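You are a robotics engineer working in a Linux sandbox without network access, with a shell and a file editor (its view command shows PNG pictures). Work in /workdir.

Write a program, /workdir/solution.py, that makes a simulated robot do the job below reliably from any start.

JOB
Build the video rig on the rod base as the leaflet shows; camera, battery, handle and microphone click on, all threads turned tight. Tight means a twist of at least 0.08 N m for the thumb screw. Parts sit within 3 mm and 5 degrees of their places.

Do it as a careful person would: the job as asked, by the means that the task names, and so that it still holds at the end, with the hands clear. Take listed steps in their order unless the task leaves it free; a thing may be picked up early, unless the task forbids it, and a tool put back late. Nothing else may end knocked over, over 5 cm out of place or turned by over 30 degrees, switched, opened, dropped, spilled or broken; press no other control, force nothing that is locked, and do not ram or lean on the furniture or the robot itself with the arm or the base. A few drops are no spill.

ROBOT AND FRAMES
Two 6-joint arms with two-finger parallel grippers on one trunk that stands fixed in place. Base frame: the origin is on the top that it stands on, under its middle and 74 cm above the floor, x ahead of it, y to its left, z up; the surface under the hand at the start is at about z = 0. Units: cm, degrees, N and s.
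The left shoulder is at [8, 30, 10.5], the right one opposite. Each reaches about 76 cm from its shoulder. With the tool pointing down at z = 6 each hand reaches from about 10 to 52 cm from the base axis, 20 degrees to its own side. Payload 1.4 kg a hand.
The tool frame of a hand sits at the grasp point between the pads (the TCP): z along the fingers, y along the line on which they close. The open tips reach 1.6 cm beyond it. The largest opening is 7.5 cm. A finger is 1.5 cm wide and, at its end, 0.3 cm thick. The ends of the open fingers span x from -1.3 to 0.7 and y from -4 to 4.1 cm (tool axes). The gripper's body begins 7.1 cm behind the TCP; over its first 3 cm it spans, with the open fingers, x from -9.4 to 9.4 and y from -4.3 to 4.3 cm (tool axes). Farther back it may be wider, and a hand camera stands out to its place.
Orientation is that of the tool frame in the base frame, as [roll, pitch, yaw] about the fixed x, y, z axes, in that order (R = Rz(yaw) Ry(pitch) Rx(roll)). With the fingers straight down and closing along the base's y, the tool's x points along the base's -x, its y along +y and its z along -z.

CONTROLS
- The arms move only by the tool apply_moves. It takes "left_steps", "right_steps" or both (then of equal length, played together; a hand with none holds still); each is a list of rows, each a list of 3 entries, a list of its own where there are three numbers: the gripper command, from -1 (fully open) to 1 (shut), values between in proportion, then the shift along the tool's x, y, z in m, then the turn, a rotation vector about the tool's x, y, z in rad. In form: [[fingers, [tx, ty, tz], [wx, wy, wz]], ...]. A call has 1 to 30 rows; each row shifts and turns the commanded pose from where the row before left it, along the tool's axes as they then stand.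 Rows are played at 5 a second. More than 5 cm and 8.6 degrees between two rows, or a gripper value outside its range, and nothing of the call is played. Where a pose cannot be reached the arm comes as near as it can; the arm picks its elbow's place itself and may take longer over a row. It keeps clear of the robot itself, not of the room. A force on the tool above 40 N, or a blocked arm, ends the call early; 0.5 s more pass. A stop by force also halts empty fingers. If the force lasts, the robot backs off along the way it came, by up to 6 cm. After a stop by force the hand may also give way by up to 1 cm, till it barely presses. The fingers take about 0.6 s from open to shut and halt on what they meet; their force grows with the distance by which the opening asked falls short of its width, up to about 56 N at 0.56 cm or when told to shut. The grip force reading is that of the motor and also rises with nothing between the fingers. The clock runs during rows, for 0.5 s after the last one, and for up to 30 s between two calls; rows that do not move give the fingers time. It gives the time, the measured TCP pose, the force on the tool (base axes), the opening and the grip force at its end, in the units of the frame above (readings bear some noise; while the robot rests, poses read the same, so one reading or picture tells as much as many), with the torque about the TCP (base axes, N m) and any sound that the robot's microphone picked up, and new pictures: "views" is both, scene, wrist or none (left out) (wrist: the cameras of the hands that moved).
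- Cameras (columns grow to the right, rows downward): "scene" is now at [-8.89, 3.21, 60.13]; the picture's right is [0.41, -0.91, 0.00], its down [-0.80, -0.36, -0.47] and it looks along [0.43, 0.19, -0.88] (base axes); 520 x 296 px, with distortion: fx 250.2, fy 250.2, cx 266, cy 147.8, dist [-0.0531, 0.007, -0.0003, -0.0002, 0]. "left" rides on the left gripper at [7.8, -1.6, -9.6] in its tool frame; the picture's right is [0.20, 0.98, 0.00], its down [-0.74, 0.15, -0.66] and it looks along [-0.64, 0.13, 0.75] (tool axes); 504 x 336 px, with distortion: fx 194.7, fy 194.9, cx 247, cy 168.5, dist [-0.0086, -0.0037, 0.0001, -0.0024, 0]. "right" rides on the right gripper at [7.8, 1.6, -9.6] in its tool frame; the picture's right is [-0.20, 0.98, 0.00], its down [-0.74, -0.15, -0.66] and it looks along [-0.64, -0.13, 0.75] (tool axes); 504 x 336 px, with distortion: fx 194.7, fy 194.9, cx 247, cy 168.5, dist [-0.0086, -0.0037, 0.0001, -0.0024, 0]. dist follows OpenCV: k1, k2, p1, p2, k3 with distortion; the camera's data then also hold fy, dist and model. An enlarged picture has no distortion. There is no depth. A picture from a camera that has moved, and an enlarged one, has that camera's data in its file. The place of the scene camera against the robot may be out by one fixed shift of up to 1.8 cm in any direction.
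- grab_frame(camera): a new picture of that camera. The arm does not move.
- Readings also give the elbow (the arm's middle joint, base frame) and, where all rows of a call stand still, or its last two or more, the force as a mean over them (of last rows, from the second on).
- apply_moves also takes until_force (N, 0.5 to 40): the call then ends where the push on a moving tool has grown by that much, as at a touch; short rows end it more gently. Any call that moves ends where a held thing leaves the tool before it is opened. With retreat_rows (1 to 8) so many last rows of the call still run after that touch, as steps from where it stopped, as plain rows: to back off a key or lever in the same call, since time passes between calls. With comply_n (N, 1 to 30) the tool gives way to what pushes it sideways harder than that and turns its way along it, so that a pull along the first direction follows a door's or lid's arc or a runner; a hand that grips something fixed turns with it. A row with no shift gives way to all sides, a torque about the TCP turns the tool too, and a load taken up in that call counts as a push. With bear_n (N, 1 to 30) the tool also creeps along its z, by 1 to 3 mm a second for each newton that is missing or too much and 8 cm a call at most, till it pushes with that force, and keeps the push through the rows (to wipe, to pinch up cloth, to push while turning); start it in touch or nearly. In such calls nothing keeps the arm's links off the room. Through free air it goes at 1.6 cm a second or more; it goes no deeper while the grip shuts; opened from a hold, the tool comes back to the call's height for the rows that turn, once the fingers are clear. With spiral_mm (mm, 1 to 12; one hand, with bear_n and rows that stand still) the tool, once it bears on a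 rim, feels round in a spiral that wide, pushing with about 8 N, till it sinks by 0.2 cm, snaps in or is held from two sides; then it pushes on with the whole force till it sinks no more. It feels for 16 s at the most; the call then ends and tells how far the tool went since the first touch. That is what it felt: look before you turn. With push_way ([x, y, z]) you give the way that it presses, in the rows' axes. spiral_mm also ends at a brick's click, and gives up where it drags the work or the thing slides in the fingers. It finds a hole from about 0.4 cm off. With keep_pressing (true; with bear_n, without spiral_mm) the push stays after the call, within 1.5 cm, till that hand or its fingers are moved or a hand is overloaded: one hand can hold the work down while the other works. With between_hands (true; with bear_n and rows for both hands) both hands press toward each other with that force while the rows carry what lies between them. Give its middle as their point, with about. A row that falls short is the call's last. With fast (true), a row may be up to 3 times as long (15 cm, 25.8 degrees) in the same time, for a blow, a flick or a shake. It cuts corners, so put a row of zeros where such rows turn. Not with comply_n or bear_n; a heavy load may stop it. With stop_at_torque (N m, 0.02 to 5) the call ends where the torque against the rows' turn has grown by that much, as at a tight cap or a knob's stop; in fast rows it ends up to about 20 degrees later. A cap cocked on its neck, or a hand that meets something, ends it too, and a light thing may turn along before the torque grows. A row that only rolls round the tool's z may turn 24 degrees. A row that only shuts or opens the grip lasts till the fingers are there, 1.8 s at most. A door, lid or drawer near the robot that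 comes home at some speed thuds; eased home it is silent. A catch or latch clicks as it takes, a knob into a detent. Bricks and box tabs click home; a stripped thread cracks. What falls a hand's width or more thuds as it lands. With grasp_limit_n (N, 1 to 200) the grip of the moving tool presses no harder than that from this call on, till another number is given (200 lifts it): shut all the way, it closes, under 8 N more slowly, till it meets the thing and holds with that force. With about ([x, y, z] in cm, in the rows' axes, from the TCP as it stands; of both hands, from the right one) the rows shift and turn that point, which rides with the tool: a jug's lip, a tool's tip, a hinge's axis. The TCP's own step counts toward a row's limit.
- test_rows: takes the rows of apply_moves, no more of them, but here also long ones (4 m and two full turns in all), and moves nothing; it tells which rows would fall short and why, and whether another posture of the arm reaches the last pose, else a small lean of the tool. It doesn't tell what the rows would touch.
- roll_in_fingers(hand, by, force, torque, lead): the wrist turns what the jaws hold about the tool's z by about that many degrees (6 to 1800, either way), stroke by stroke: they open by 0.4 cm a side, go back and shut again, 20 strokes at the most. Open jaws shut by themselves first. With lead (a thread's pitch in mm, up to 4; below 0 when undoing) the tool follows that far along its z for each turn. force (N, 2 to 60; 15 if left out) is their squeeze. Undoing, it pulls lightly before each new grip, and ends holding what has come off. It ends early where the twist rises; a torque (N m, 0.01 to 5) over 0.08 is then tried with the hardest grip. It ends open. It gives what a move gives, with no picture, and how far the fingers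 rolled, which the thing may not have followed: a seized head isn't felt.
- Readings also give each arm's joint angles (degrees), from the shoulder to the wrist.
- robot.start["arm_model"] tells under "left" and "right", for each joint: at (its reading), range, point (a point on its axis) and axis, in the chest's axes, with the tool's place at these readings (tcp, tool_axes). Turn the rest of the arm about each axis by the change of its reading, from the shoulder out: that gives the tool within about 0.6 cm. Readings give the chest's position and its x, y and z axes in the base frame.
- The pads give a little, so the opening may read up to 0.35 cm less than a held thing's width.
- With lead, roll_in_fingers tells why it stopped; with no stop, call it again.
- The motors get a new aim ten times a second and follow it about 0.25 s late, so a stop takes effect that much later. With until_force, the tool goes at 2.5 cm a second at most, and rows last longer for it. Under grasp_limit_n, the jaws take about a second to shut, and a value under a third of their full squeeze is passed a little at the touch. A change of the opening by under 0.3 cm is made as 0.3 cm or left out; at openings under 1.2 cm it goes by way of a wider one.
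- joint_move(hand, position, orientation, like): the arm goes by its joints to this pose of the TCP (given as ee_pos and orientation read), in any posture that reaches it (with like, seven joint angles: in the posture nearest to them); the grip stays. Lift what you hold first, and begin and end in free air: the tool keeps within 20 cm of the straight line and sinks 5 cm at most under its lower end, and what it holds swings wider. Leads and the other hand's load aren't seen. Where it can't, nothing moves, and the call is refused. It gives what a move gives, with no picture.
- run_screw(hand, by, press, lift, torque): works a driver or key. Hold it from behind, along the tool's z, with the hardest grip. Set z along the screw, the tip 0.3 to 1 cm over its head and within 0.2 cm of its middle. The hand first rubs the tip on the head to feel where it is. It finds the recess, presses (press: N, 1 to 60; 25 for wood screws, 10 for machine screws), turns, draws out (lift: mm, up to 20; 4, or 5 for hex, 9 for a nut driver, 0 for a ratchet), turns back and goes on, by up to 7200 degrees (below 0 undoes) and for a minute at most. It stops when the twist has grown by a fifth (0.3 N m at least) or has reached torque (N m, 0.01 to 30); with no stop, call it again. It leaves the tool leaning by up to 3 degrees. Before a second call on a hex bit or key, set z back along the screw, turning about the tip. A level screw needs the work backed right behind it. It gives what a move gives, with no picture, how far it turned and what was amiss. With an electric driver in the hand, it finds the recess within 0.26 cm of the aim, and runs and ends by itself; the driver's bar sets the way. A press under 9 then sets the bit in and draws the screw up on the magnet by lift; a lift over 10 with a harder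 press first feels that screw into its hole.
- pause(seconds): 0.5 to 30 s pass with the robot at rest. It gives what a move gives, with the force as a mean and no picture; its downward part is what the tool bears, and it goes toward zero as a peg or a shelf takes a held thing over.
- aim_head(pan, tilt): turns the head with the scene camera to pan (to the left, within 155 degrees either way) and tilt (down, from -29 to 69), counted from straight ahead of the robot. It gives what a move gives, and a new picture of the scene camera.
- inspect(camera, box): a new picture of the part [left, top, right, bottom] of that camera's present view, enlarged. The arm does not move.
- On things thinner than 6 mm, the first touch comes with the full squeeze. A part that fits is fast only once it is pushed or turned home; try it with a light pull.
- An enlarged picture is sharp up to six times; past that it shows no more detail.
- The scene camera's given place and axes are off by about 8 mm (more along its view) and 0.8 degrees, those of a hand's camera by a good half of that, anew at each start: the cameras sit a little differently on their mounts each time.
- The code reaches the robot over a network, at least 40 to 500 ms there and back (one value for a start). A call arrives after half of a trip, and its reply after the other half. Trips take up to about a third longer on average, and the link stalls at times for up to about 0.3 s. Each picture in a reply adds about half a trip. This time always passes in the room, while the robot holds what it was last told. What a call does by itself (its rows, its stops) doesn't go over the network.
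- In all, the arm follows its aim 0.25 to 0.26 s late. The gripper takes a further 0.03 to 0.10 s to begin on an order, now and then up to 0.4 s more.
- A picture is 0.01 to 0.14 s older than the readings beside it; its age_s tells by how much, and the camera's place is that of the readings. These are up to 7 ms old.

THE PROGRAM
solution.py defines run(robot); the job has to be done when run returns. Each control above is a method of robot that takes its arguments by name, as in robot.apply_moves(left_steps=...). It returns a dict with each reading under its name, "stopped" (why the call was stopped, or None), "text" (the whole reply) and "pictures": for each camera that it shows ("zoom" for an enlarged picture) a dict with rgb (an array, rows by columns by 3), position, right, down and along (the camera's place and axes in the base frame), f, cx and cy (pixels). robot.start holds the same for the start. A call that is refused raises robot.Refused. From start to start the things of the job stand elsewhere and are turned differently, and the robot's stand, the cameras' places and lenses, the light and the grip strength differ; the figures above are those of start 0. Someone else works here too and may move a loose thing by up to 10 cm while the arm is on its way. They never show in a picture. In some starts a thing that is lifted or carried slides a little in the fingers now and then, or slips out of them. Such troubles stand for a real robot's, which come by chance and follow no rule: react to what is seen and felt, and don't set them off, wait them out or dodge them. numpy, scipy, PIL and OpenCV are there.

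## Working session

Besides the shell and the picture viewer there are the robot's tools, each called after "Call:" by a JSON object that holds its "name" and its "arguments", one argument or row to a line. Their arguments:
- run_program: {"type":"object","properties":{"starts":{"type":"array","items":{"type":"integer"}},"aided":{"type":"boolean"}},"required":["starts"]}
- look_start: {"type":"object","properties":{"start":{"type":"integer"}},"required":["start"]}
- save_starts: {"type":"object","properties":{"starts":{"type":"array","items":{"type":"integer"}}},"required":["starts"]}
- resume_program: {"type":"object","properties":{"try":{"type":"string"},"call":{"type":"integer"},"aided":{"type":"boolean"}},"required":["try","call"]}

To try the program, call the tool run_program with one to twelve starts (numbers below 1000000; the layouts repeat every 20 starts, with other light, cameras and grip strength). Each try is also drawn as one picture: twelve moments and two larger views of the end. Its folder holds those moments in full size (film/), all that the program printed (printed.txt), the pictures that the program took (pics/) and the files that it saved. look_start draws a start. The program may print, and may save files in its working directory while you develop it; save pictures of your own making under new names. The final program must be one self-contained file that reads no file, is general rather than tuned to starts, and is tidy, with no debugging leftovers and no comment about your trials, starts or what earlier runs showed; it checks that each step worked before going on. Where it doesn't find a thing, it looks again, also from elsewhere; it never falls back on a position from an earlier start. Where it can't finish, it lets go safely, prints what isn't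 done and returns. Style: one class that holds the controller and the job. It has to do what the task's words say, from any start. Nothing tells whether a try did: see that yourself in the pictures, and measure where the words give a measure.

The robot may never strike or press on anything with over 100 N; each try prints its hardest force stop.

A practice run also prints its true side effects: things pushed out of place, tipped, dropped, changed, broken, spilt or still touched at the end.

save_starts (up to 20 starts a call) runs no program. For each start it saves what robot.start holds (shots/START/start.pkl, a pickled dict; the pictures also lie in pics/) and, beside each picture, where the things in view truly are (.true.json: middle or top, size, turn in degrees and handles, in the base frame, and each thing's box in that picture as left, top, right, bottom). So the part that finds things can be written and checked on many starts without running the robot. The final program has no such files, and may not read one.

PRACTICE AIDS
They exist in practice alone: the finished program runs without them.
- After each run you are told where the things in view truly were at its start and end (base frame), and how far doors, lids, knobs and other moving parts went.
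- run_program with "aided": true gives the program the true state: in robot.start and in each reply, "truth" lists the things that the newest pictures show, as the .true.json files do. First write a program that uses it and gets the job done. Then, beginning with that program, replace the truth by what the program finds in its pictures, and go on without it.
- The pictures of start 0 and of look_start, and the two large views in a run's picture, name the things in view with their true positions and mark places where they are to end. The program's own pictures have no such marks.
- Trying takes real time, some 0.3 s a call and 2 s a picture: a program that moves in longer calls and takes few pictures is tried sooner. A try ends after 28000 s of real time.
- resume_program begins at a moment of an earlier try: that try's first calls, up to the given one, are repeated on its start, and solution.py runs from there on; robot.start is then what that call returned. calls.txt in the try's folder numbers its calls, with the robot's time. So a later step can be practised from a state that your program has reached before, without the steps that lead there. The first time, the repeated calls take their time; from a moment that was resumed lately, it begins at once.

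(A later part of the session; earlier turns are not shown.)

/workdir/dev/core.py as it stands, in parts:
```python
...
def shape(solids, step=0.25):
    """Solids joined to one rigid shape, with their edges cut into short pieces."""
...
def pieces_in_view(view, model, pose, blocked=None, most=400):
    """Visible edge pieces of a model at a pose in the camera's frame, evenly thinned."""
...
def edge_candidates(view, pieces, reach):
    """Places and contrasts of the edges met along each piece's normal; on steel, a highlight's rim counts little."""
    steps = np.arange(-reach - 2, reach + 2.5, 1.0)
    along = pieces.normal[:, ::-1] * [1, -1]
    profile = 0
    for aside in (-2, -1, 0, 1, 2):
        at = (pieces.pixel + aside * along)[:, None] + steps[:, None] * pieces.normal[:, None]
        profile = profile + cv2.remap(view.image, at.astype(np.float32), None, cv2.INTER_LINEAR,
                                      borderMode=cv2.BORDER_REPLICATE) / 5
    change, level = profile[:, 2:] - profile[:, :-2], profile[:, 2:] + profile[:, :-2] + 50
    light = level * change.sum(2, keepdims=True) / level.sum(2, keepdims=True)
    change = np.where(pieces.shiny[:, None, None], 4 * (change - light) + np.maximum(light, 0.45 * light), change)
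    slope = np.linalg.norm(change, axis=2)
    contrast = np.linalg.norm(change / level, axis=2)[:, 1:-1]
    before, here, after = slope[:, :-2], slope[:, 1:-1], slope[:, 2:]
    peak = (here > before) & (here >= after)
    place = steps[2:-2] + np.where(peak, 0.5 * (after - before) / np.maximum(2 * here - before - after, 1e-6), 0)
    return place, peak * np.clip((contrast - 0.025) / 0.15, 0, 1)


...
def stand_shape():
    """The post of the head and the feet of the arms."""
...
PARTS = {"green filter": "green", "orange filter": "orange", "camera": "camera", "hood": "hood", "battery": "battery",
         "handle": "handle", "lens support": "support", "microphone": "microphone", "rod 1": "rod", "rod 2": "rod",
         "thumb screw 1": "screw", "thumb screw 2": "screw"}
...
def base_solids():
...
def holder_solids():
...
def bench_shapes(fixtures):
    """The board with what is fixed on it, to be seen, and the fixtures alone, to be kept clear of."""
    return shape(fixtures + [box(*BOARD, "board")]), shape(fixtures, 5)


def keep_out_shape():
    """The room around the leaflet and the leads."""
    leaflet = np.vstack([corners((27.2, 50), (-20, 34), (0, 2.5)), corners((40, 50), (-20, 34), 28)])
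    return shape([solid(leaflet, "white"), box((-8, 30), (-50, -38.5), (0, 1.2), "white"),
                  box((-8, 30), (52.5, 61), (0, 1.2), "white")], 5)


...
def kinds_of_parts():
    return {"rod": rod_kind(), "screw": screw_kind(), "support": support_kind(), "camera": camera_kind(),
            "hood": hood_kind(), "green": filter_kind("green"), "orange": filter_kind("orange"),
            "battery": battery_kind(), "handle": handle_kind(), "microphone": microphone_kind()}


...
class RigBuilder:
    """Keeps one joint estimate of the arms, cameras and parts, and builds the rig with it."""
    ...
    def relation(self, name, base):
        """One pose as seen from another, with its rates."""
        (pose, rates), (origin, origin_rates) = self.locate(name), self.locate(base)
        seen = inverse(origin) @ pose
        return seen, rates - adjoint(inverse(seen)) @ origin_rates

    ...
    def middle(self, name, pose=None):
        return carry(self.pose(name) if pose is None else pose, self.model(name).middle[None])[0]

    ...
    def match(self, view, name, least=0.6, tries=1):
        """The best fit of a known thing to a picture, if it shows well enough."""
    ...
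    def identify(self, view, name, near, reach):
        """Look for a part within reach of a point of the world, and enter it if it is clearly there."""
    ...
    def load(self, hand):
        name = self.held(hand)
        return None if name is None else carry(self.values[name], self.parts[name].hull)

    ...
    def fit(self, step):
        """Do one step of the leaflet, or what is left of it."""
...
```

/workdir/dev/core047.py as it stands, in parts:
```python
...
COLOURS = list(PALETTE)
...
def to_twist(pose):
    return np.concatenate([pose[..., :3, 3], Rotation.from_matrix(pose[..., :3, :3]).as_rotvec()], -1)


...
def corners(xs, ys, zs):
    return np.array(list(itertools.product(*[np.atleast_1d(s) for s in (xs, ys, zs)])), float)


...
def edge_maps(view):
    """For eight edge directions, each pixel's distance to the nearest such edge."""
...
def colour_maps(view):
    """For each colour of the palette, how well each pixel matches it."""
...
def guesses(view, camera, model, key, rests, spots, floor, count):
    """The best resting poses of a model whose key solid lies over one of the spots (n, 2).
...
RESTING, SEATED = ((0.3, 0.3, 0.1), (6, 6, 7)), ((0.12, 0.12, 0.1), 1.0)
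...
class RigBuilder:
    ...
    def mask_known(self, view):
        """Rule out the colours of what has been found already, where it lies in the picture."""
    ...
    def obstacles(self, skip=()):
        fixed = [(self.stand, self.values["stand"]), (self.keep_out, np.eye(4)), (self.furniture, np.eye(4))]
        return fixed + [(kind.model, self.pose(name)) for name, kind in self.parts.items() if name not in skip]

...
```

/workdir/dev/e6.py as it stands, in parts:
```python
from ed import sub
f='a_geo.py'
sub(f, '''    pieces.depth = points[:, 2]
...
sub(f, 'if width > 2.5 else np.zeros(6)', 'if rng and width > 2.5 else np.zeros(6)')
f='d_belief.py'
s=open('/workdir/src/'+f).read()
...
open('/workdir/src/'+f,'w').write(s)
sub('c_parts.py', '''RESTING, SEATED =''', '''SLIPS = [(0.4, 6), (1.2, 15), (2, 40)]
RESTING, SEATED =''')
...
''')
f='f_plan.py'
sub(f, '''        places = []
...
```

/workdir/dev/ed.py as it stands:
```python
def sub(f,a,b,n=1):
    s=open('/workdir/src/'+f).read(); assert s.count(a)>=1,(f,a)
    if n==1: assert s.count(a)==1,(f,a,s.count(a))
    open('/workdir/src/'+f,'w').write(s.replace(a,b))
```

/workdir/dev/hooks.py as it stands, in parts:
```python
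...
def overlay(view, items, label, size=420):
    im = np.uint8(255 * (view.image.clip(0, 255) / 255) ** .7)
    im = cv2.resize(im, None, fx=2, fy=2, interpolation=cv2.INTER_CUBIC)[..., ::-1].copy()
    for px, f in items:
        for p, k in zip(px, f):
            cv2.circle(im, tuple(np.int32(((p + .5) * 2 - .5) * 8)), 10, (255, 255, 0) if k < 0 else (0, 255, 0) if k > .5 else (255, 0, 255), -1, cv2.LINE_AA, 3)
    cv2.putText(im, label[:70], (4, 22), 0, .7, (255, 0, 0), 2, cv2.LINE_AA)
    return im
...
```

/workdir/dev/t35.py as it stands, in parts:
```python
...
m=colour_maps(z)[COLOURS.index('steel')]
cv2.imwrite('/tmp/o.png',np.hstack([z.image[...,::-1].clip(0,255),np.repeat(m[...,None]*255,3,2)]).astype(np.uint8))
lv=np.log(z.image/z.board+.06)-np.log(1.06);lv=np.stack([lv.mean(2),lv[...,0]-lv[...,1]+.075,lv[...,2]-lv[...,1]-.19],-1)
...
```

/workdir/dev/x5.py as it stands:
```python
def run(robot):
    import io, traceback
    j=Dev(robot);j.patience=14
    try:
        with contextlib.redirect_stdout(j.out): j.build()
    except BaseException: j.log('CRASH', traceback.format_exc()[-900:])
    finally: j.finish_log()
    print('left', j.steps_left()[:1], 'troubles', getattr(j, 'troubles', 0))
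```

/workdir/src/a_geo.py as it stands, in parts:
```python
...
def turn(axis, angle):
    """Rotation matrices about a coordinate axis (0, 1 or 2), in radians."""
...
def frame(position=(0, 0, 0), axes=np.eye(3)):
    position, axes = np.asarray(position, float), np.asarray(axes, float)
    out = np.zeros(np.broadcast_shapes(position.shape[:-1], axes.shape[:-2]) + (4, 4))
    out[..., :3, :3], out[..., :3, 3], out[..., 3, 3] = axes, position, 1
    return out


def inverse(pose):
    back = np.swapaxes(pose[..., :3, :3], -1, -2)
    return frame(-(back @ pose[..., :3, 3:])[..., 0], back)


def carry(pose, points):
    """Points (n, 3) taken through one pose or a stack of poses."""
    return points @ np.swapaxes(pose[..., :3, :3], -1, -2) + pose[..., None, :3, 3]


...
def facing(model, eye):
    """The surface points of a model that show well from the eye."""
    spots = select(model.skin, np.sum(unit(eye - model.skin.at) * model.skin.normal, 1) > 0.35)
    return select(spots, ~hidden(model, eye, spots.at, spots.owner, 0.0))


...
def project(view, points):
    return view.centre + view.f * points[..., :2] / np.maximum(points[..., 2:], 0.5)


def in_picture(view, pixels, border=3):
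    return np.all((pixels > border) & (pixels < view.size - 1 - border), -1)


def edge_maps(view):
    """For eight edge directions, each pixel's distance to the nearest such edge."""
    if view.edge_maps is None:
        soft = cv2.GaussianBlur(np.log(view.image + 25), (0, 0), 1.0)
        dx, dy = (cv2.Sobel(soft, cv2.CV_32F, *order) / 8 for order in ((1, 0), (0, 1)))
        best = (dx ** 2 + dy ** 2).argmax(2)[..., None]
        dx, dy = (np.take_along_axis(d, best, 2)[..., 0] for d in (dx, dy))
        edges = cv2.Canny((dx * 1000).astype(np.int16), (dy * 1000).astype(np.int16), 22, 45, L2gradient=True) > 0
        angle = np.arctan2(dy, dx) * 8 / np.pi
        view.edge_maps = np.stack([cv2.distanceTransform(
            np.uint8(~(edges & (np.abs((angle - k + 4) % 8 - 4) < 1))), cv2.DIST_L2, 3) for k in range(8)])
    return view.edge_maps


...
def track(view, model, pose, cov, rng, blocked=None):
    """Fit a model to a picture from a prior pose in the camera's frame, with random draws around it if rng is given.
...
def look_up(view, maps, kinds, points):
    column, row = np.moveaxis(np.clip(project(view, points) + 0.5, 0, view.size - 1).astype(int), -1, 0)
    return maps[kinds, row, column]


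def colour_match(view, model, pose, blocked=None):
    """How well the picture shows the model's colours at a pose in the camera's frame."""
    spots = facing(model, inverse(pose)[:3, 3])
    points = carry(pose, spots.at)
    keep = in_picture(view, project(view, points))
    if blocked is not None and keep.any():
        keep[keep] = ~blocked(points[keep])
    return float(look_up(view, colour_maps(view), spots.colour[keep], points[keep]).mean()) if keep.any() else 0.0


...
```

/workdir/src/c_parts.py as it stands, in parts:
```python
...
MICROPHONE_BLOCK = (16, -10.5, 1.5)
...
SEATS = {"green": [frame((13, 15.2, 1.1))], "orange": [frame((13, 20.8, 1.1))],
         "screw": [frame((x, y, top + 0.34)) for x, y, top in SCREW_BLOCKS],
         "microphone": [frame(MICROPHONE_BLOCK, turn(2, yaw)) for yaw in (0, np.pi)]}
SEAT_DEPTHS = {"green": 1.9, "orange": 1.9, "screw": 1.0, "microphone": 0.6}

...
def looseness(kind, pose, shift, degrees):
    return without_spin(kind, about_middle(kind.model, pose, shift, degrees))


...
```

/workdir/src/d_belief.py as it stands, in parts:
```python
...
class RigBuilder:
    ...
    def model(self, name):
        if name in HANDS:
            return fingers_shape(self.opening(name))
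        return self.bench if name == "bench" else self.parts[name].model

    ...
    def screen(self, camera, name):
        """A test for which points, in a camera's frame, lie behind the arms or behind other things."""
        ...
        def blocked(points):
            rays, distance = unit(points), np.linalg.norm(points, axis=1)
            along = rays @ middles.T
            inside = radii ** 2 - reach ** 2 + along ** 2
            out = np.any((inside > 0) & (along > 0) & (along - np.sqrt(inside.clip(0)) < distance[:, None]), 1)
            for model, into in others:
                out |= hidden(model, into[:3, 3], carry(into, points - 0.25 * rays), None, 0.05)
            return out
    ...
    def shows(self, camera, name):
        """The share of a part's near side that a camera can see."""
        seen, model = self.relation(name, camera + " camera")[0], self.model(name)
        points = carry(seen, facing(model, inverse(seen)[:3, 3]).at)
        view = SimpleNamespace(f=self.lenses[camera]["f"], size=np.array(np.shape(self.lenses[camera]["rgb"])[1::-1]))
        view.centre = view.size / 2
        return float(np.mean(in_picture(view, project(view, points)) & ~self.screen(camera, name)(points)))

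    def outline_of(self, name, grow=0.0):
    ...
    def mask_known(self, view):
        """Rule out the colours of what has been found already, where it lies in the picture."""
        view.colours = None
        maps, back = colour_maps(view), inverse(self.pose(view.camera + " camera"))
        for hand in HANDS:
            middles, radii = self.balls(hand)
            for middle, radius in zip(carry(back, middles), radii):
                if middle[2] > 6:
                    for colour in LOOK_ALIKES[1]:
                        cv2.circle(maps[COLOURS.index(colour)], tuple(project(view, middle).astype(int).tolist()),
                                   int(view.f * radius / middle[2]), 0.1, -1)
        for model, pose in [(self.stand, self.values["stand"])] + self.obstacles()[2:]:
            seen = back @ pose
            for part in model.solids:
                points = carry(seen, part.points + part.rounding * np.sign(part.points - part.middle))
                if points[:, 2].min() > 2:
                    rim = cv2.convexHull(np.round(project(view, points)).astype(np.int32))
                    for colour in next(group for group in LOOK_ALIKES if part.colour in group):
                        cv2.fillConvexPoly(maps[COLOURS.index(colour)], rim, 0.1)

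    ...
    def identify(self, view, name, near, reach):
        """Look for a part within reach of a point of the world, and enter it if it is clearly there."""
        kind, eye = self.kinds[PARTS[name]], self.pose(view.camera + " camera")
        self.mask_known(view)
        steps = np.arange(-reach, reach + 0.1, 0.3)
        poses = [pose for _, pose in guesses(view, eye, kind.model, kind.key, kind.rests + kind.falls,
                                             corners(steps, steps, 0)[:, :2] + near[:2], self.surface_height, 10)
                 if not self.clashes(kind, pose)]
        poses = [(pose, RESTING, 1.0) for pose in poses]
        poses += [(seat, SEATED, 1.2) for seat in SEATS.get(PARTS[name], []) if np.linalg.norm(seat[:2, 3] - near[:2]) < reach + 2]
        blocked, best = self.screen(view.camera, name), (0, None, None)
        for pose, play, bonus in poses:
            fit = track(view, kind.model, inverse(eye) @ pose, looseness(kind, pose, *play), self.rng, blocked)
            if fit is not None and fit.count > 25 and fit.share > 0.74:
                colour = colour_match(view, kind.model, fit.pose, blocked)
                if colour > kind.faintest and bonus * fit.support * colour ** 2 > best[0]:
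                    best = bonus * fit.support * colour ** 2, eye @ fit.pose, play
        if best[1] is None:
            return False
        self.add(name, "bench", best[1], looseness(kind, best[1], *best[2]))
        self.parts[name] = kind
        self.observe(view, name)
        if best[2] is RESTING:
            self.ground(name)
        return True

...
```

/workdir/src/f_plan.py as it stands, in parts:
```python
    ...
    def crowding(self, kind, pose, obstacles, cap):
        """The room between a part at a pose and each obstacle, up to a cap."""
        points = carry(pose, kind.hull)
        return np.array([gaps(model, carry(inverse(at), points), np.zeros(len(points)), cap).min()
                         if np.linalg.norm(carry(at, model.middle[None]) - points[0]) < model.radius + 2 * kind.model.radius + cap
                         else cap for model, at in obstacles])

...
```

```bash
cd /workdir/dev; cat > ib.py <<'EOF'
"identify benchmark"
import pickle,glob,json,sys,copy,core
from core import *
np.set_printoptions(suppress=True,linewidth=170,precision=2)
KINDS=kinds_of_parts();ST,KO=stand_shape(),keep_out_shape();BE=bench_shapes(holder_solids());BE0=bench_shapes(base_solids()+holder_solids())
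BASE=SimpleNamespace(model=shape(base_solids()),axis=None,faintest=.3)
def make(d):
    j=RigBuilder.__new__(RigBuilder);j.__dict__.update(copy.deepcopy(d));j.kinds=KINDS
    j.parts={n:BASE if n=='base' else KINDS[PARTS[n]] for n in d['parts']};j.stand,j.keep_out=ST,KO;j.bench,j.furniture=BE if 'base' in d['parts'] else BE0
    j.lenses={k:dict(v,rgb=np.zeros(v['rgb'],np.uint8)) for k,v in j.lenses.items()};return j
def view(v): return SimpleNamespace(**dict(v,image=v['image'].astype(np.float32),edge_maps=None,colours=None))
def truth(s):
    out={}
    for f in glob.glob(f'/workdir/shots/{s}/pics/*.true.json'):
        d=json.load(open(f))
        for t in (d if isinstance(d,list) else d['things']):
            if 'centre' in t or 'middle' in t: out[t['name']]=t
    return out
if __name__=='__main__':
    for s in (1,10): print({k:v.get('centre') for k,v in truth(s).items()})
EOF
python3 ib.py; ls ../shots/1/pics; cat lay.py | head -30
```

```text
{'rig rod': [48.0, 36.4, 1.5], 'lens support': [24.9, 24.2, 2.8], 'matte box hood': [29.3, 51.0, 6.1], 'orange filter slide': [43.0, 27.8, 5.8], 'green filter slide': [43.0, 22.2, 5.8], 'thumb screw': [50.4, 21.0, 1.8], 'box camera': [22.2, -15.5, 3.6], 'block battery': [47.5, -20.7, 2.8], 'top handle': [37.0, -13.0, 3.8], 'rig microphone': [41.7, 2.2, 2.0], 'white lead': [42.0, -33.0, 0.3], 'green lead': [42.0, -36.5, 0.3], 'yellow lead': [42.0, -40.0, 0.3], 'video rig work board': [35.5, 13.5, 1.5]}
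{'rig rod': [46.3, 22.7, 1.5], 'lens support': [24.0, 27.9, 2.8], 'matte box hood': [22.9, 17.8, 6.1], 'orange filter slide': [43.0, 2.8, 5.8], 'green filter slide': [43.0, -2.8, 5.8], 'thumb screw': [49.7, -14.5, 1.8], 'box camera': [20.8, -40.5, 3.6], 'block battery': [44.2, -41.5, 2.8], 'top handle': [42.7, -51.4, 2.1], 'rig microphone': [50.7, -33.0, 1.7], 'blue lead': [42.0, 36.0, 0.3], 'red lead': [42.0, 40.0, 0.3], 'rod base': [30.0, -18.0, 2.8], 'blue plug': [25.0, 36.0, 0.6]}
000_left.json
000_left.png
000_left.true.json
000_right.json
000_right.png
000_right.true.json
000_scene.json
000_scene.png
000_scene.true.json
import json,glob,collections
T=collections.defaultdict(list)
for s in range(20):
    seen={}
    for f in glob.glob(f'shots/{s}/pics/*.true.json'):
        for t in json.load(open(f))['things']:
            seen[(t['name'],tuple(t['centre']))]=t
    for (n,c),t in seen.items(): T[n].append((s,t))
for n,l in T.items():
    if 'lead' in n or 'plug' in n: continue
    print(n,l[0][1].get('size'))
    print('  '+'; '.join(f"{s}:{t['centre']} y{t.get('yaw'):.0f} t{t.get('tilt')}".replace(', ',',') for s,t in l))
print(list(T))
```

```bash
cd /workdir/dev; cat >> ib.py <<'EOF'
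BY={0:7,1:7,2:7,16:7,3:-8,6:-8,8:-8,9:-8,11:-8,4:2,12:2,13:2,19:2,5:12,7:-18,10:-18,18:-18,14:-28,15:-3,17:-3}
def rods(s):
    out={}
    for f in glob.glob(f'/workdir/shots/{s}/pics/*.true.json'):
        for t in json.load(open(f))['things']:
            if t['name']=='rig rod': out[tuple(t['centre'])]=np.array(t['centre'])-[25 if s==0 else 30,BY[s],0]
    return list(out.values())
def cases(prefix='i'):
    for f in sorted(glob.glob(f'/workdir/dev/idset/{prefix}_*.pkl'),key=lambda f:[int(x) for x in f[:-4].split('start')[1].split('_')]):
        s,n=[int(x) for x in f[:-4].split('start')[1].split('_')];yield s,n,pickle.load(open(f,'rb'))
EOF
cat > t37.py <<'EOF'
from ib import *
for s in range(20): print(s,rods(s))
ims=[]
for s,n,(st,v,name,near,reach,ok,pose) in cases():
    if PARTS[name]=='rod' and (ok or (s,n)==(1,60)):
        im=cv2.resize(v['image'][...,::-1],(312,200),interpolation=cv2.INTER_AREA);cv2.putText(im,f'{s} {n} {v["camera"]}',(3,14),0,.5,(255,0,0),1);ims.append(im)
while len(ims)%6: ims.append(0*ims[0])
cv2.imwrite('/tmp/o.png',np.vstack([np.hstack(ims[k:k+6]) for k in range(0,len(ims),6)]))
EOF
python3 t37.py
```

```text
0 [array([-2.6, 17.1,  1.5]), array([18.2, 38. ,  1.5])]
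1 [array([-1.2, 27.5,  1.5]), array([18. , 29.4,  1.5])]
2 [array([-7.4, 25.5,  1.5]), array([14.7, 35.6,  1.5])]
3 [array([-8.2, 28.7,  1.5]), array([17.3, 35.5,  1.5])]
4 [array([ 0.8, 21. ,  1.5]), array([15.2, 44.9,  1.5])]
5 [array([-7.4, 21.3,  1.5]), array([16.4, 43.6,  1.5])]
6 [array([-6.7, 30.7,  1.5]), array([17.6, 37.7,  1.5])]
7 [array([-6.9, 44. ,  1.5]), array([16.3, 33.4,  1.5])]
8 [array([-7.9, 29.1,  1.5]), array([14.3, 32.1,  1.5])]
9 [array([-3.3, 16.8,  1.5]), array([17.9, 36.4,  1.5])]
10 [array([ 3.6, 38. ,  2.3]), array([16.3, 40.7,  1.5])]
11 [array([ 3.6, 38. ,  2.3]), array([12.5, 32.5,  1.5])]
12 [array([-8.5, 32.7,  1.5]), array([11.1, 34.9,  1.5])]
13 [array([ 3.6, 38. ,  2.3]), array([14.3, 44.9,  1.5])]
14 [array([-6.5, 20.1,  1.5]), array([14.3, 39.5,  1.5])]
15 [array([-4.2, 15.2,  1.5]), array([13.8, 37.3,  1.5])]
16 [array([-2.7, 20.1,  1.5]), array([12.6, 27.9,  1.6])]
17 [array([-1.4, 27.8,  1.6]), array([14.7, 29.9,  1.5])]
18 [array([-2.8, 46. ,  1.5]), array([10.3, 29.9,  1.5])]
19 [array([-1.6, 39.3,  1.5]), array([16.4, 42.6,  1.5])]
```

View /tmp/o.png

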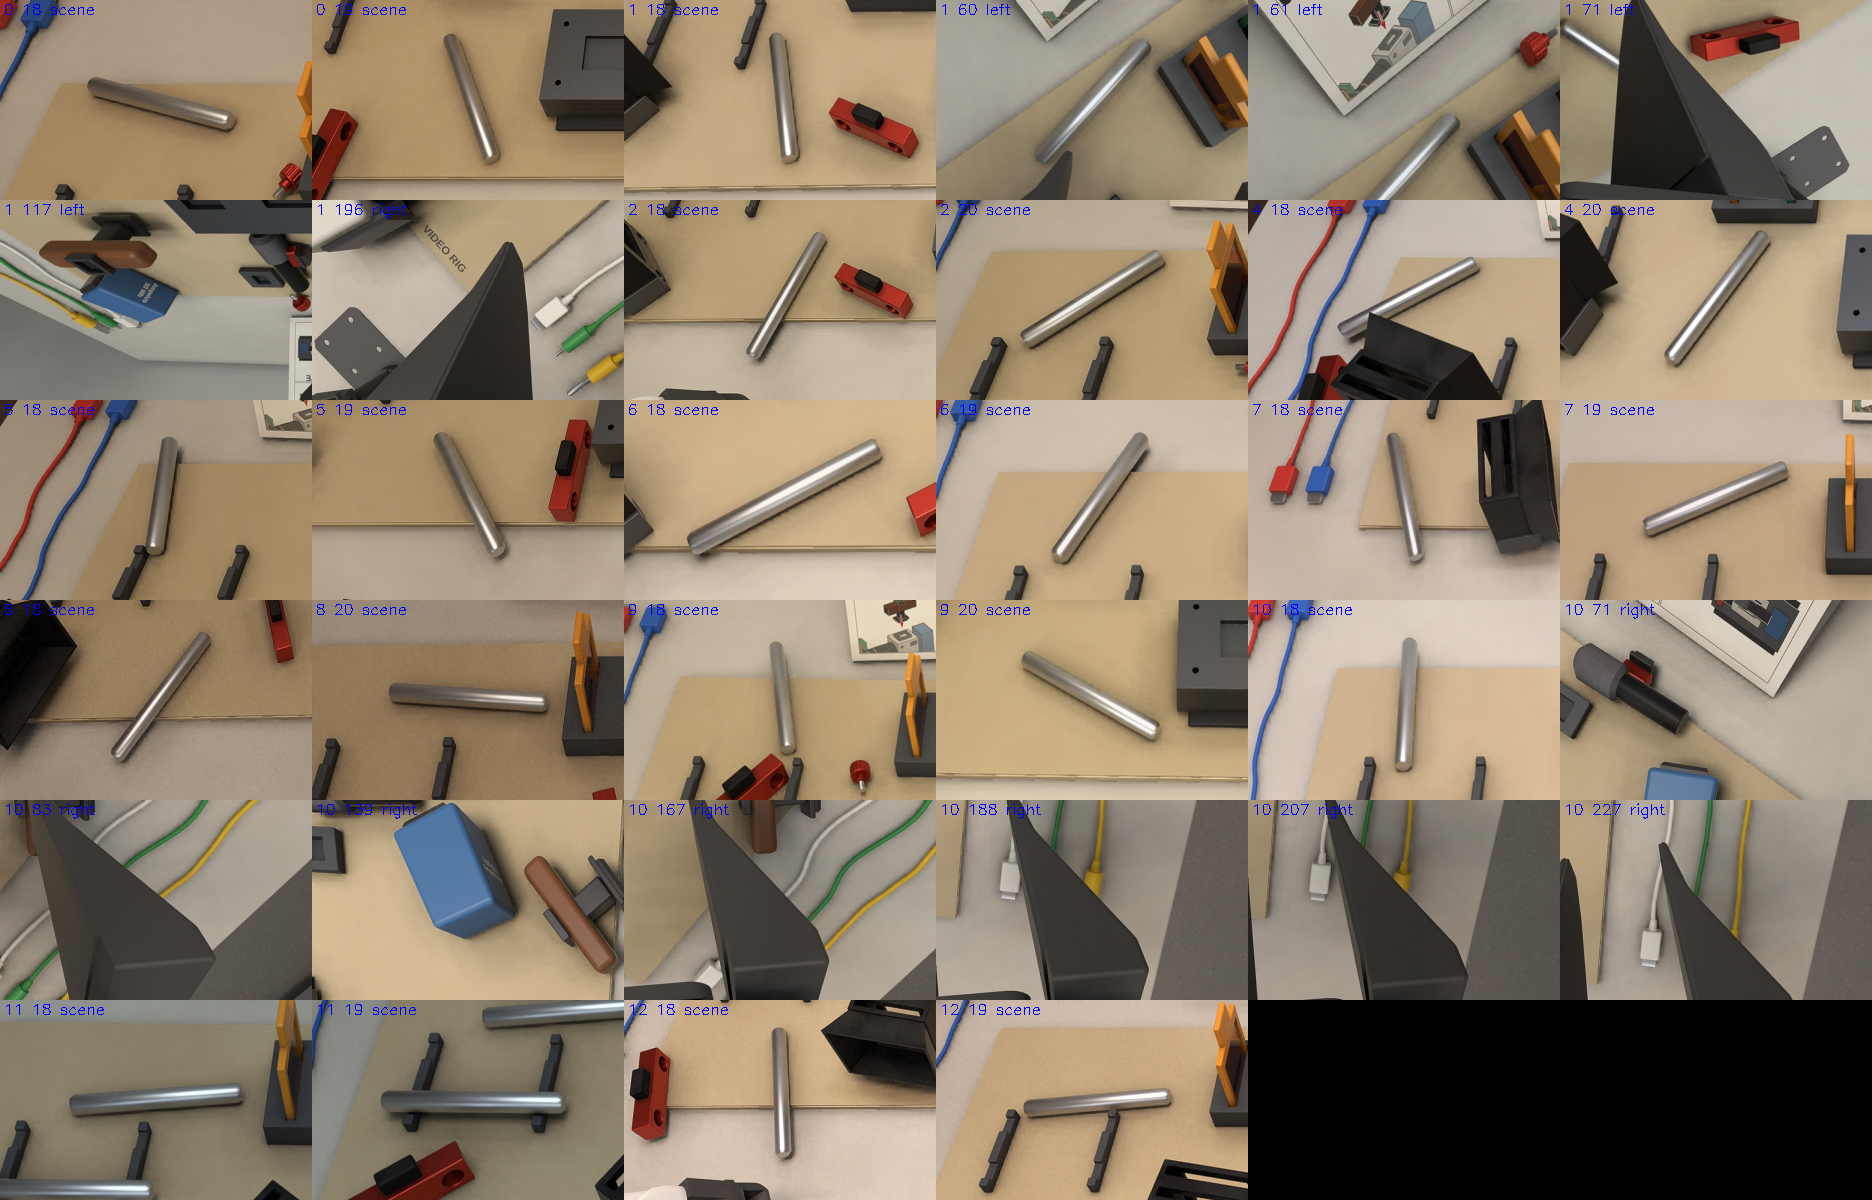

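```bash
cd /workdir/dev; cat > t38.py <<'EOF'
from ib import *
ims=[]
for s,n,(st,vs,names) in cases('s'):
    if (s,) in ((1,),(10,),(2,)) and n<15:
        j=make(st);v=view(vs[1]);v.board=j.board['scene'];j.mask_known(v)
        m=colour_maps(v)[COLOURS.index('steel')];e=edge_maps(v).min(0)==0
        im=v.image[...,::-1].copy();m3=np.repeat(m[...,None]*255,3,2);m3[e]=(0,0,255)
        ims.append(cv2.resize(np.hstack([im,m3]),None,fx=1.6,fy=1.6))
cv2.imwrite('/tmp/o.png',np.vstack(ims))
EOF
python3 t38.py
```

```text
[ WARN:0@5.008] global loadsave.cpp:1063 imwrite_ Unsupported depth image for selected encoder is fallbacked to CV_8U.
```

View /tmp/o.png

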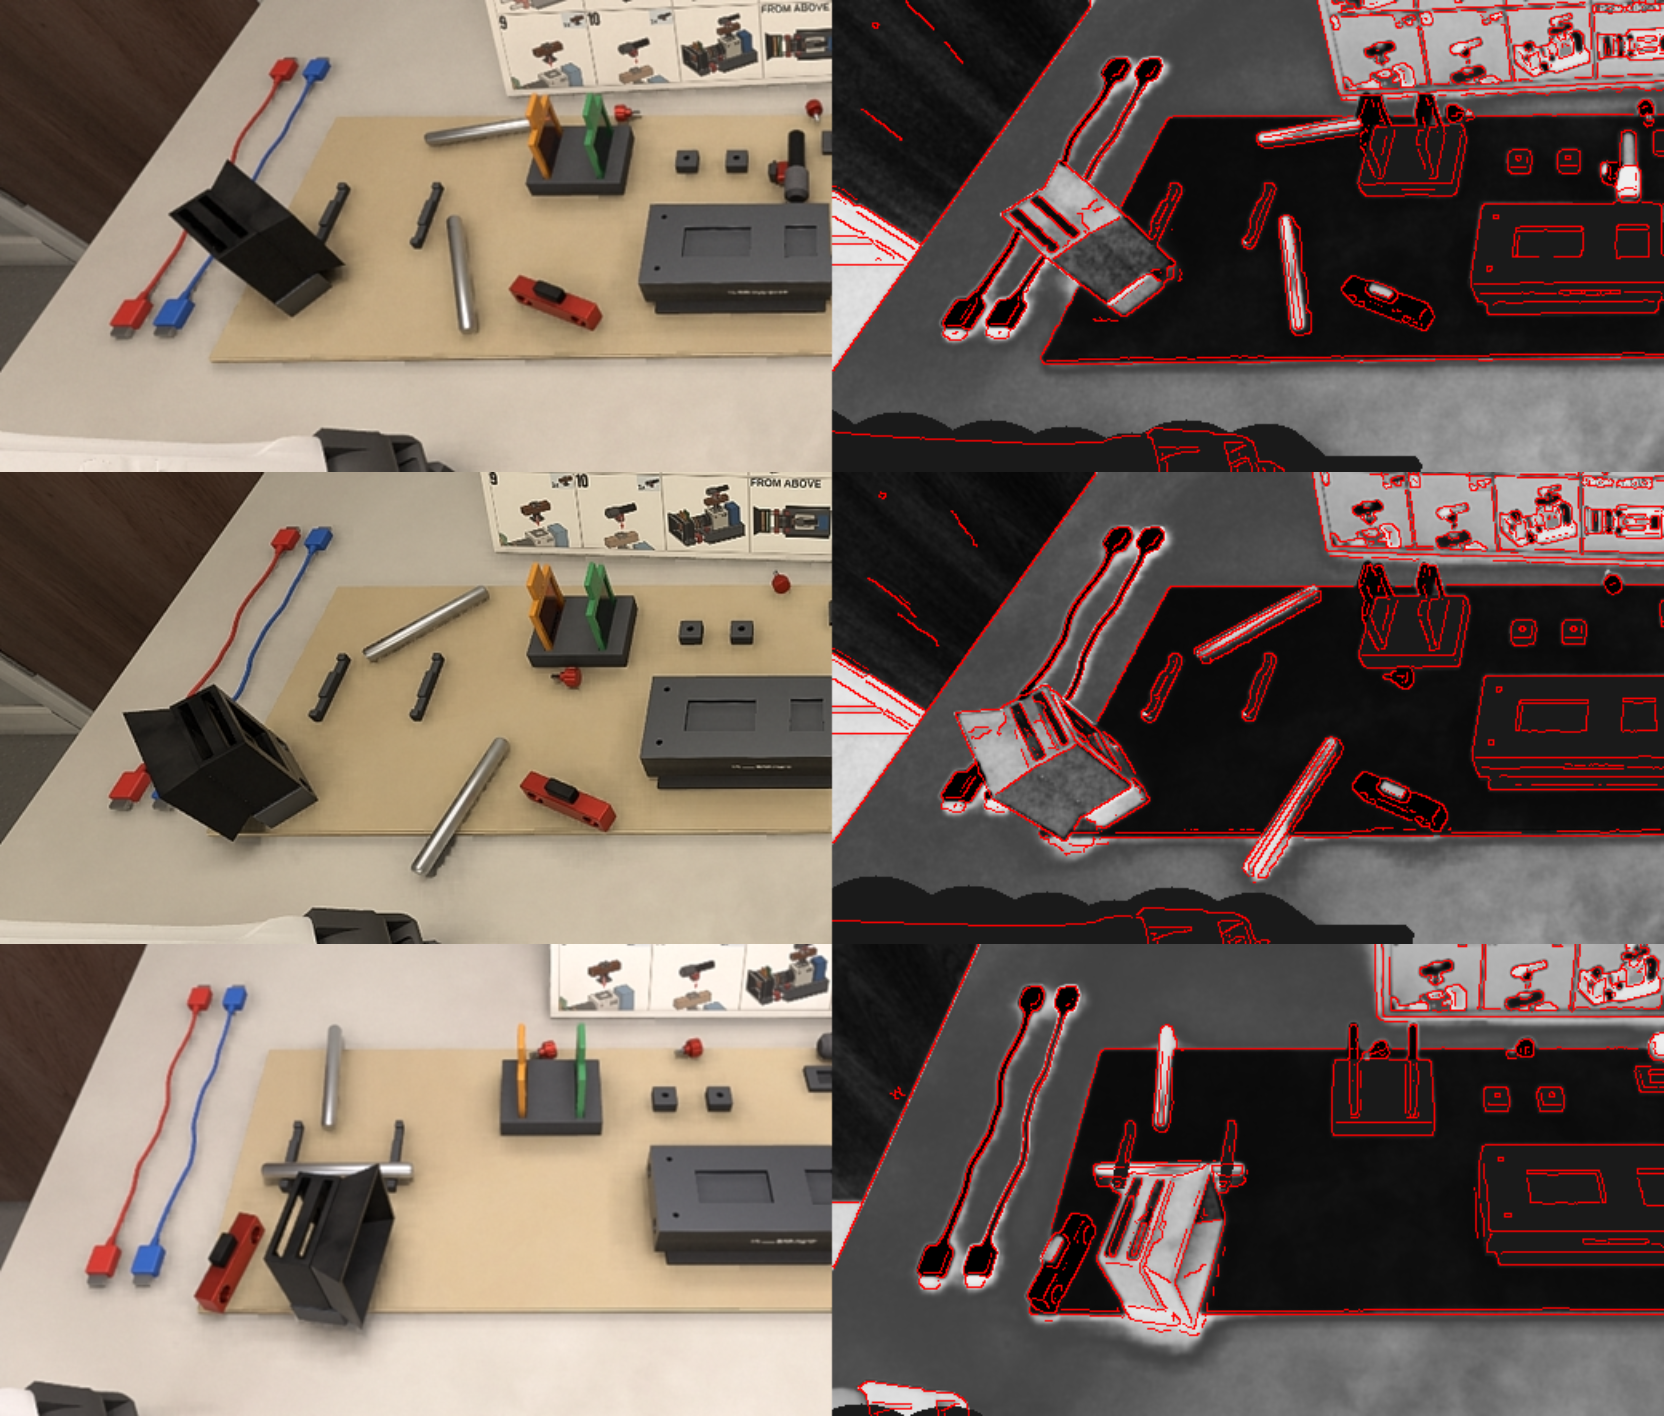

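```bash
cd /workdir/dev; cat ed.py; cat > t39.py <<'EOF'
from ib import *
import core
log=[]
tr=core.track
only=sys.argv[1:] 
for s,n,(st,v,name,near,reach,ok,pose) in cases():
    if only and PARTS[name] not in only: continue
    j=make(st);v=view(v);kind=KINDS[PARTS[name]]
    got=j.identify(v,name,near,reach)
    true=PARTS[name]=='rod' and min(np.linalg.norm(r-near) for r in rods(s))<3.5 or PARTS[name]!='rod' and ok
    msg=''
    if got:
        seen=j.relation(name,v.camera+' camera')[0];fit=j.match(v,name,.3)
        whole=pieces_in_view(SimpleNamespace(f=v.f,centre=v.centre+5000,size=v.size+10000),kind.model,seen)
        d=min(np.linalg.norm(r-j.middle(name)) for r in rods(s)) if PARTS[name]=='rod' else np.linalg.norm(j.middle(name)-j.middle(name,pose)) if ok else -1
        msg=f'd {d:.2f} share {fit.share:.2f} vis {fit.pieces.span.sum()/whole.span.sum():.2f} colour {fit.colour:.2f}' if fit else 'nomatch'
    if got or true: print('OK ' if got and true else 'FP!' if got else 'FN!',s,n,name,v.camera,msg,flush=True)
EOF
time python3 t39.py rod
```

```text
def sub(f,a,b,n=1):
    s=open('/workdir/src/'+f).read(); assert s.count(a)>=1,(f,a)
    if n==1: assert s.count(a)==1,(f,a,s.count(a))
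    open('/workdir/src/'+f,'w').write(s.replace(a,b))
OK  0 18 rod 1 scene d 0.13 share 0.94 vis 1.00 colour 0.65
OK  0 19 rod 2 scene d 0.14 share 0.92 vis 1.00 colour 0.61
OK  1 18 rod 1 scene d 0.14 share 0.95 vis 1.00 colour 0.57
FN! 1 60 rod 2 left 
FP! 1 61 rod 2 left d 10.12 share 0.74 vis 0.82 colour 0.51
FP! 1 71 rod 2 left d 11.41 share 0.88 vis 0.47 colour 0.78
FP! 1 117 rod 2 left d 69.46 share 0.76 vis 0.75 colour 0.42
FP! 1 196 rod 2 right d 62.93 share 0.82 vis 0.32 colour 0.60
OK  2 18 rod 1 scene d 0.07 share 0.99 vis 1.00 colour 0.63
OK  2 20 rod 2 scene d 0.30 share 0.99 vis 1.00 colour 0.52
OK  4 18 rod 1 scene d 0.20 share 1.00 vis 0.94 colour 0.62
OK  4 20 rod 2 scene d 0.06 share 0.96 vis 1.00 colour 0.55
OK  5 18 rod 1 scene d 0.08 share 0.97 vis 1.00 colour 0.72
OK  5 19 rod 2 scene d 0.06 share 0.90 vis 1.00 colour 0.68
OK  6 18 rod 1 scene d 0.07 share 0.98 vis 1.00 colour 0.60
OK  6 19 rod 2 scene d 0.08 share 0.96 vis 1.00 colour 0.57
OK  7 18 rod 1 scene d 0.06 share 0.77 vis 0.99 colour 0.68
OK  7 19 rod 2 scene d 0.05 share 0.98 vis 1.00 colour 0.56
OK  8 18 rod 1 scene d 0.06 share 0.97 vis 1.00 colour 0.70
OK  8 20 rod 2 scene d 0.06 share 0.96 vis 1.00 colour 0.62
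OK  9 18 rod 1 scene d 0.18 share 0.92 vis 1.00 colour 0.76
OK  9 20 rod 2 scene d 0.07 share 0.92 vis 1.00 colour 0.59
OK  10 18 rod 1 scene d 0.16 share 0.94 vis 1.00 colour 0.65
FP! 10 71 rod 2 right d 59.23 share 0.75 vis 0.74 colour 0.59
FP! 10 83 rod 2 right d 83.66 share 0.85 vis 0.49 colour 0.83
FP! 10 139 rod 2 right d 63.47 share 0.76 vis 0.26 colour 0.68
FP! 10 167 rod 2 right d 78.07 share 0.84 vis 0.47 colour 0.77
FP! 10 188 rod 2 right d 86.10 share 0.94 vis 0.44 colour 0.81
FP! 10 207 rod 2 right d 87.79 share 0.87 vis 0.47 colour 0.78
FP! 10 227 rod 2 right d 84.50 share 1.00 vis 0.40 colour 0.80
OK  11 18 rod 1 scene d 0.23 share 0.94 vis 1.00 colour 0.63
OK  11 19 rod 2 scene d 0.93 share 0.91 vis 0.95 colour 0.63
OK  12 18 rod 1 scene d 0.06 share 0.97 vis 1.00 colour 0.72
OK  12 19 rod 2 scene d 0.06 share 0.98 vis 0.97 colour 0.63
real	0m45.449s
user	0m44.101s
sys	0m2.236s
```

```bash
cd /workdir/dev; python3 vt.py > /tmp/vt0.txt & cat > /tmp/e.py <<'EOF'
from ed import sub
sub('a_geo.py','''        soft = cv2.GaussianBlur(np.log(view.image + 25), (0, 0), 1.0)
''','''        soft = cv2.GaussianBlur(np.log(view.image + 25), (0, 0), 1.0)
        soft = np.dstack([soft, 2 * (soft[..., 0] - soft[..., 2])])
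''')
sub('a_geo.py','''def colour_match(view, model, pose, blocked=None):
    """How well the picture shows the model's colours at a pose in the camera's frame."""
    spots = facing(model, inverse(pose)[:3, 3])
    points = carry(pose, spots.at)
    keep = in_picture(view, project(view, points))
    if blocked is not None and keep.any():
        keep[keep] = ~blocked(points[keep])
    return float(look_up(view, colour_maps(view), spots.colour[keep], points[keep]).mean()) if keep.any() else 0.0
''','''def near_side(view, model, pose, blocked):
    """The colours and places of the points on a model's near side, and which of them a picture shows."""
    spots = facing(model, inverse(pose)[:3, 3])
    points = carry(pose, spots.at)
    return spots.colour, points, in_picture(view, project(view, points)) & ~blocked(points)


def colour_match(view, model, pose, blocked):
    """How well the picture shows the model's colours at a pose in the camera's frame."""
    colours, points, shown = near_side(view, model, pose, blocked)
    return float(look_up(view, colour_maps(view), colours[shown], points[shown]).mean()) if shown.any() else 0.0
''')
sub('d_belief.py','''        seen, model = self.relation(name, camera + " camera")[0], self.model(name)
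        points = carry(seen, facing(model, inverse(seen)[:3, 3]).at)
        view = SimpleNamespace(f=self.lenses[camera]["f"], size=np.array(np.shape(self.lenses[camera]["rgb"])[1::-1]))
        view.centre = view.size / 2
        return float(np.mean(in_picture(view, project(view, points)) & ~self.screen(camera, name)(points)))
''','''        size = np.array(np.shape(self.lenses[camera]["rgb"])[1::-1])
        view = SimpleNamespace(f=self.lenses[camera]["f"], size=size, centre=size / 2)
        return near_side(view, self.model(name), self.relation(name, camera + " camera")[0], self.screen(camera, name))[2].mean()
''')
sub('d_belief.py','''        for model, pose in [(self.stand, self.values["stand"])] + self.obstacles()[2:]:
            seen = back @ pose
            for part in model.solids:
''','''        for model, pose in self.obstacles():
            seen = back @ pose
            for part in model.solids[:1] if model is self.keep_out else model.solids:
''')
sub('d_belief.py','''        for pose, play, bonus in poses:
            fit = track(view, kind.model, inverse(eye) @ pose, looseness(kind, pose, *play), self.rng, blocked)
            if fit is not None and fit.count > 25 and fit.share > 0.74:
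                colour = colour_match(view, kind.model, fit.pose, blocked)
                if colour > kind.faintest and bonus * fit.support * colour ** 2 > best[0]:
''','''        for (pose, play, bonus), rng in itertools.product(poses, (None, self.rng)):
            fit = track(view, kind.model, inverse(eye) @ pose, looseness(kind, pose, *play), rng, blocked)
            if fit is not None and fit.count > 25 and fit.share > 0.74:
                colour, shown = colour_match(view, kind.model, fit.pose, blocked), near_side(view, kind.model, fit.pose, blocked)[2]
                if colour > kind.faintest and shown.mean() > 0.55 and bonus * fit.support * colour ** 2 > best[0]:
''')
sub('c_parts.py','''         "microphone": [frame(MICROPHONE_BLOCK, turn(2, yaw)) for yaw in (0, np.pi)]}
SEAT_DEPTHS = {"green": 1.9, "orange": 1.9, "screw": 1.0, "microphone": 0.6}''','''         "microphone": [frame(MICROPHONE_BLOCK, turn(2, yaw)) for yaw in (0, np.pi)],
         "rod": [frame((x, 38, 2.3)) for x in (3.6, 9.2)]}
SEAT_DEPTHS = {"green": 1.9, "orange": 1.9, "screw": 1.0, "microphone": 0.6}''')
sub('f_plan.py','''for seat in SEATS.get(PARTS[name], [])
                if self.crowding(''','''for seat in SEATS.get(PARTS[name], [])
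                if PARTS[name] in SEAT_DEPTHS and self.crowding(''')
EOF
wait; python3 /tmp/e.py 2>&1 || PYTHONPATH=$PYTHONPATH:. python3 - < /tmp/e.py; cat /tmp/vt0.txt
```

```text
Traceback (most recent call last):
  File "/tmp/e.py", line 1, in <module>
    from ed import sub
ModuleNotFoundError: No module named 'ed'
battery ha n12 fail0 share 1.00 min 0.90 off 1.1 max 3.2 sur 0.3 slips 0
battery sc n12 fail0 share 1.03 min 0.98 off 1.7 max 3.9 sur 0.4 slips 0
camera  ha n12 fail0 share 0.97 min 0.90 off 1.1 max 2.0 sur 0.2 slips 0
camera  sc n12 fail0 share 1.00 min 0.92 off 2.6 max 18.4 sur 0.8 slips 0
green   ha n12 fail0 share 0.94 min 0.88 off 0.7 max 2.5 sur 0.6 slips 0
green   sc n11 fail1 share 0.95 min 0.88 off 1.2 max 3.6 sur 0.8 slips 0
handle  ha n12 fail0 share 0.98 min 0.91 off 1.0 max 1.7 sur 0.1 slips 0
handle  sc n12 fail0 share 1.00 min 0.97 off 1.9 max 4.1 sur 0.6 slips 0
hood    ha n12 fail0 share 0.95 min 0.89 off 3.1 max 10.2 sur 2.6 slips 0
hood    sc n12 fail0 share 0.94 min 0.89 off 1.9 max 4.3 sur 0.9 slips 0
support ha n12 fail0 share 0.97 min 0.95 off 0.9 max 2.1 sur 0.4 slips 1
support sc n12 fail2 share 0.99 min 0.92 off 1.9 max 3.8 sur 1.9 slips 0
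microph ha n12 fail0 share 0.92 min 0.84 off 2.5 max 21.5 sur 0.9 slips 0
microph sc n9 fail0 share 0.93 min 0.86 off 1.1 max 2.8 sur 1.0 slips 0
orange  ha n12 fail0 share 0.95 min 0.89 off 1.4 max 4.5 sur 1.5 slips 0
orange  sc n8 fail0 share 0.96 min 0.94 off 1.6 max 2.9 sur 0.9 slips 0
rod     ha n30 fail0 share 0.83 min 0.61 off 2.8 max 35.6 sur 1.6 slips 0
rod     sc n30 fail0 share 0.93 min 0.77 off 1.4 max 7.1 sur 0.9 slips 0
screw   ha n12 fail0 share 0.98 min 0.89 off 0.4 max 1.5 sur 0.2 slips 0
screw   sc n12 fail5 share 0.99 min 0.95 off 0.9 max 1.7 sur 0.4 slips 0
```

```bash
cd /workdir/dev; python3 build.py x5.py; grep -c near_side core.py; python3 t39.py rod > /tmp/r1.txt & python3 vt.py rod screw; wait; grep -v "^OK" /tmp/r1.txt; grep -c OK /tmp/r1.txt; grep -E " (1 60|7 18|11 19) " /tmp/r1.txt
python3 - <<'EOF'
from ed import sub
sub('a_geo.py','''4 * (change - light) + np.maximum(light, 0.45 * light), change)''','''4 * (change - light) + light / (1 + 14 * np.maximum(-light / level, 0)), change)''')
EOF
python3 build.py x5.py;  python3 t39.py rod > /tmp/r2.txt & python3 vt.py rod screw; wait; grep -v "^OK" /tmp/r2.txt; grep -c OK /tmp/r2.txt; grep -E " (1 60|7 18|11 19) " /tmp/r2.txt
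```

```text
4
rod     ha n30 fail0 share 0.83 min 0.61 off 3.0 max 35.6 sur 1.6 slips 0
rod     sc n30 fail0 share 0.93 min 0.77 off 1.5 max 7.1 sur 0.9 slips 0
screw   ha n12 fail0 share 0.98 min 0.89 off 0.5 max 1.4 sur 0.2 slips 0
screw   sc n12 fail5 share 0.99 min 0.95 off 0.9 max 1.5 sur 0.4 slips 0
FN! 1 60 rod 2 left 
FP! 1 71 rod 2 left d 11.41 share 0.88 vis 0.47 colour 0.78
FP! 1 117 rod 2 left d 69.52 share 0.77 vis 0.75 colour 0.40
FP! 10 71 rod 2 right d 59.25 share 0.71 vis 0.74 colour 0.58
FP! 10 83 rod 2 right d 83.87 share 0.83 vis 0.49 colour 0.84
22
FN! 1 60 rod 2 left 
OK  7 18 rod 1 scene d 0.24 share 0.77 vis 0.99 colour 0.70
OK  11 19 rod 2 scene d 0.06 share 0.91 vis 1.00 colour 0.61
rod     ha n30 fail1 share 0.83 min 0.75 off 2.9 max 36.6 sur 1.6 slips 0
rod     sc n30 fail0 share 0.91 min 0.77 off 1.7 max 8.3 sur 1.0 slips 0
screw   ha n12 fail0 share 0.98 min 0.88 off 0.5 max 1.5 sur 0.2 slips 0
screw   sc n12 fail5 share 0.97 min 0.90 off 1.4 max 4.3 sur 0.6 slips 0
FN! 1 60 rod 2 left 
FP! 1 61 rod 2 left d 10.06 share 0.72 vis 0.79 colour 0.51
FP! 1 71 rod 2 left d 11.55 share 0.86 vis 0.48 colour 0.80
FP! 1 117 rod 2 left d 70.45 share 0.75 vis 0.75 colour 0.49
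FP! 10 83 rod 2 right d 84.09 share 0.82 vis 0.49 colour 0.84
22
FN! 1 60 rod 2 left 
OK  7 18 rod 1 scene d 0.24 share 0.81 vis 1.00 colour 0.70
OK  11 19 rod 2 scene d 0.07 share 0.85 vis 1.00 colour 0.61
```

```bash
cd /workdir/dev; cat > t40.py <<'EOF'
from ib import *
exec(open('hooks.py').read().split('class Dev')[0])
ims=[]
for s,n,(st,v,name,near,reach,ok,pose) in cases():
    if (s,n) not in ((1,60),(1,71),(1,117),(10,83),(7,18),(1,61)): continue
    j=make(st);v=view(v);kind=KINDS['rod'];eye=j.pose(v.camera+' camera');j.mask_known(v);bl=j.screen(v.camera,name)
    steps=np.arange(-3,3.1,.3);best=None
    for sc,p in guesses(v,eye,kind.model,0,kind.rests,corners(steps,steps,0)[:,:2]+near[:2],j.surface_height,10):
      for rng in (None,j.rng):
        fit=track(v,kind.model,inverse(eye)@p,looseness(kind,p,*RESTING),rng,bl)
        if fit and (best is None or fit.support>best.support): best=fit
    fit=best;print(s,n,fit.share,fit.support,near_side(v,kind.model,fit.pose,bl)[2].mean(),colour_match(v,kind.model,fit.pose,bl),to_twist(eye@fit.pose))
    ims.append(cv2.resize(overlay(v,[(project(v,carry(fit.pose,fit.pieces.at)),fit.found)],f'{s} {n}'),(756,504)))
cv2.imwrite('/tmp/o.png',np.vstack([np.hstack(ims[k:k+2]) for k in range(0,6,2)]))
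EOF
python3 t40.py
```

```text
1 60 0.6777652743161251 105.65856234031469 1.0 0.6374750733375549 [18.14 29.4   1.55  0.08  0.01  0.2 ]
1 61 0.7684814473096385 143.37794106988056 0.8674033149171271 0.504940927028656 [25.42 22.55  0.71 -0.05 -0.    0.05]
1 71 0.8904076070449333 90.52649607032541 0.5882352941176471 0.8136637806892395 [-10.99  21.94   0.8   -0.01   0.01  -1.42]
1 117 0.7679273388364866 96.51563668077915 1.0 0.21537020802497864 [ 24.68 -42.78   0.92  -0.1    0.16  -1.85]
7 18 0.7959432210520226 132.71886352125324 1.0 0.6950939297676086 [-7.08 43.92  1.48  0.04 -0.03 -1.17]
10 83 0.8101535912261394 85.16250313525423 0.5644171779141104 0.8446418642997742 [ 10.39 -45.95   0.73  -0.02  -0.34   3.05]
```

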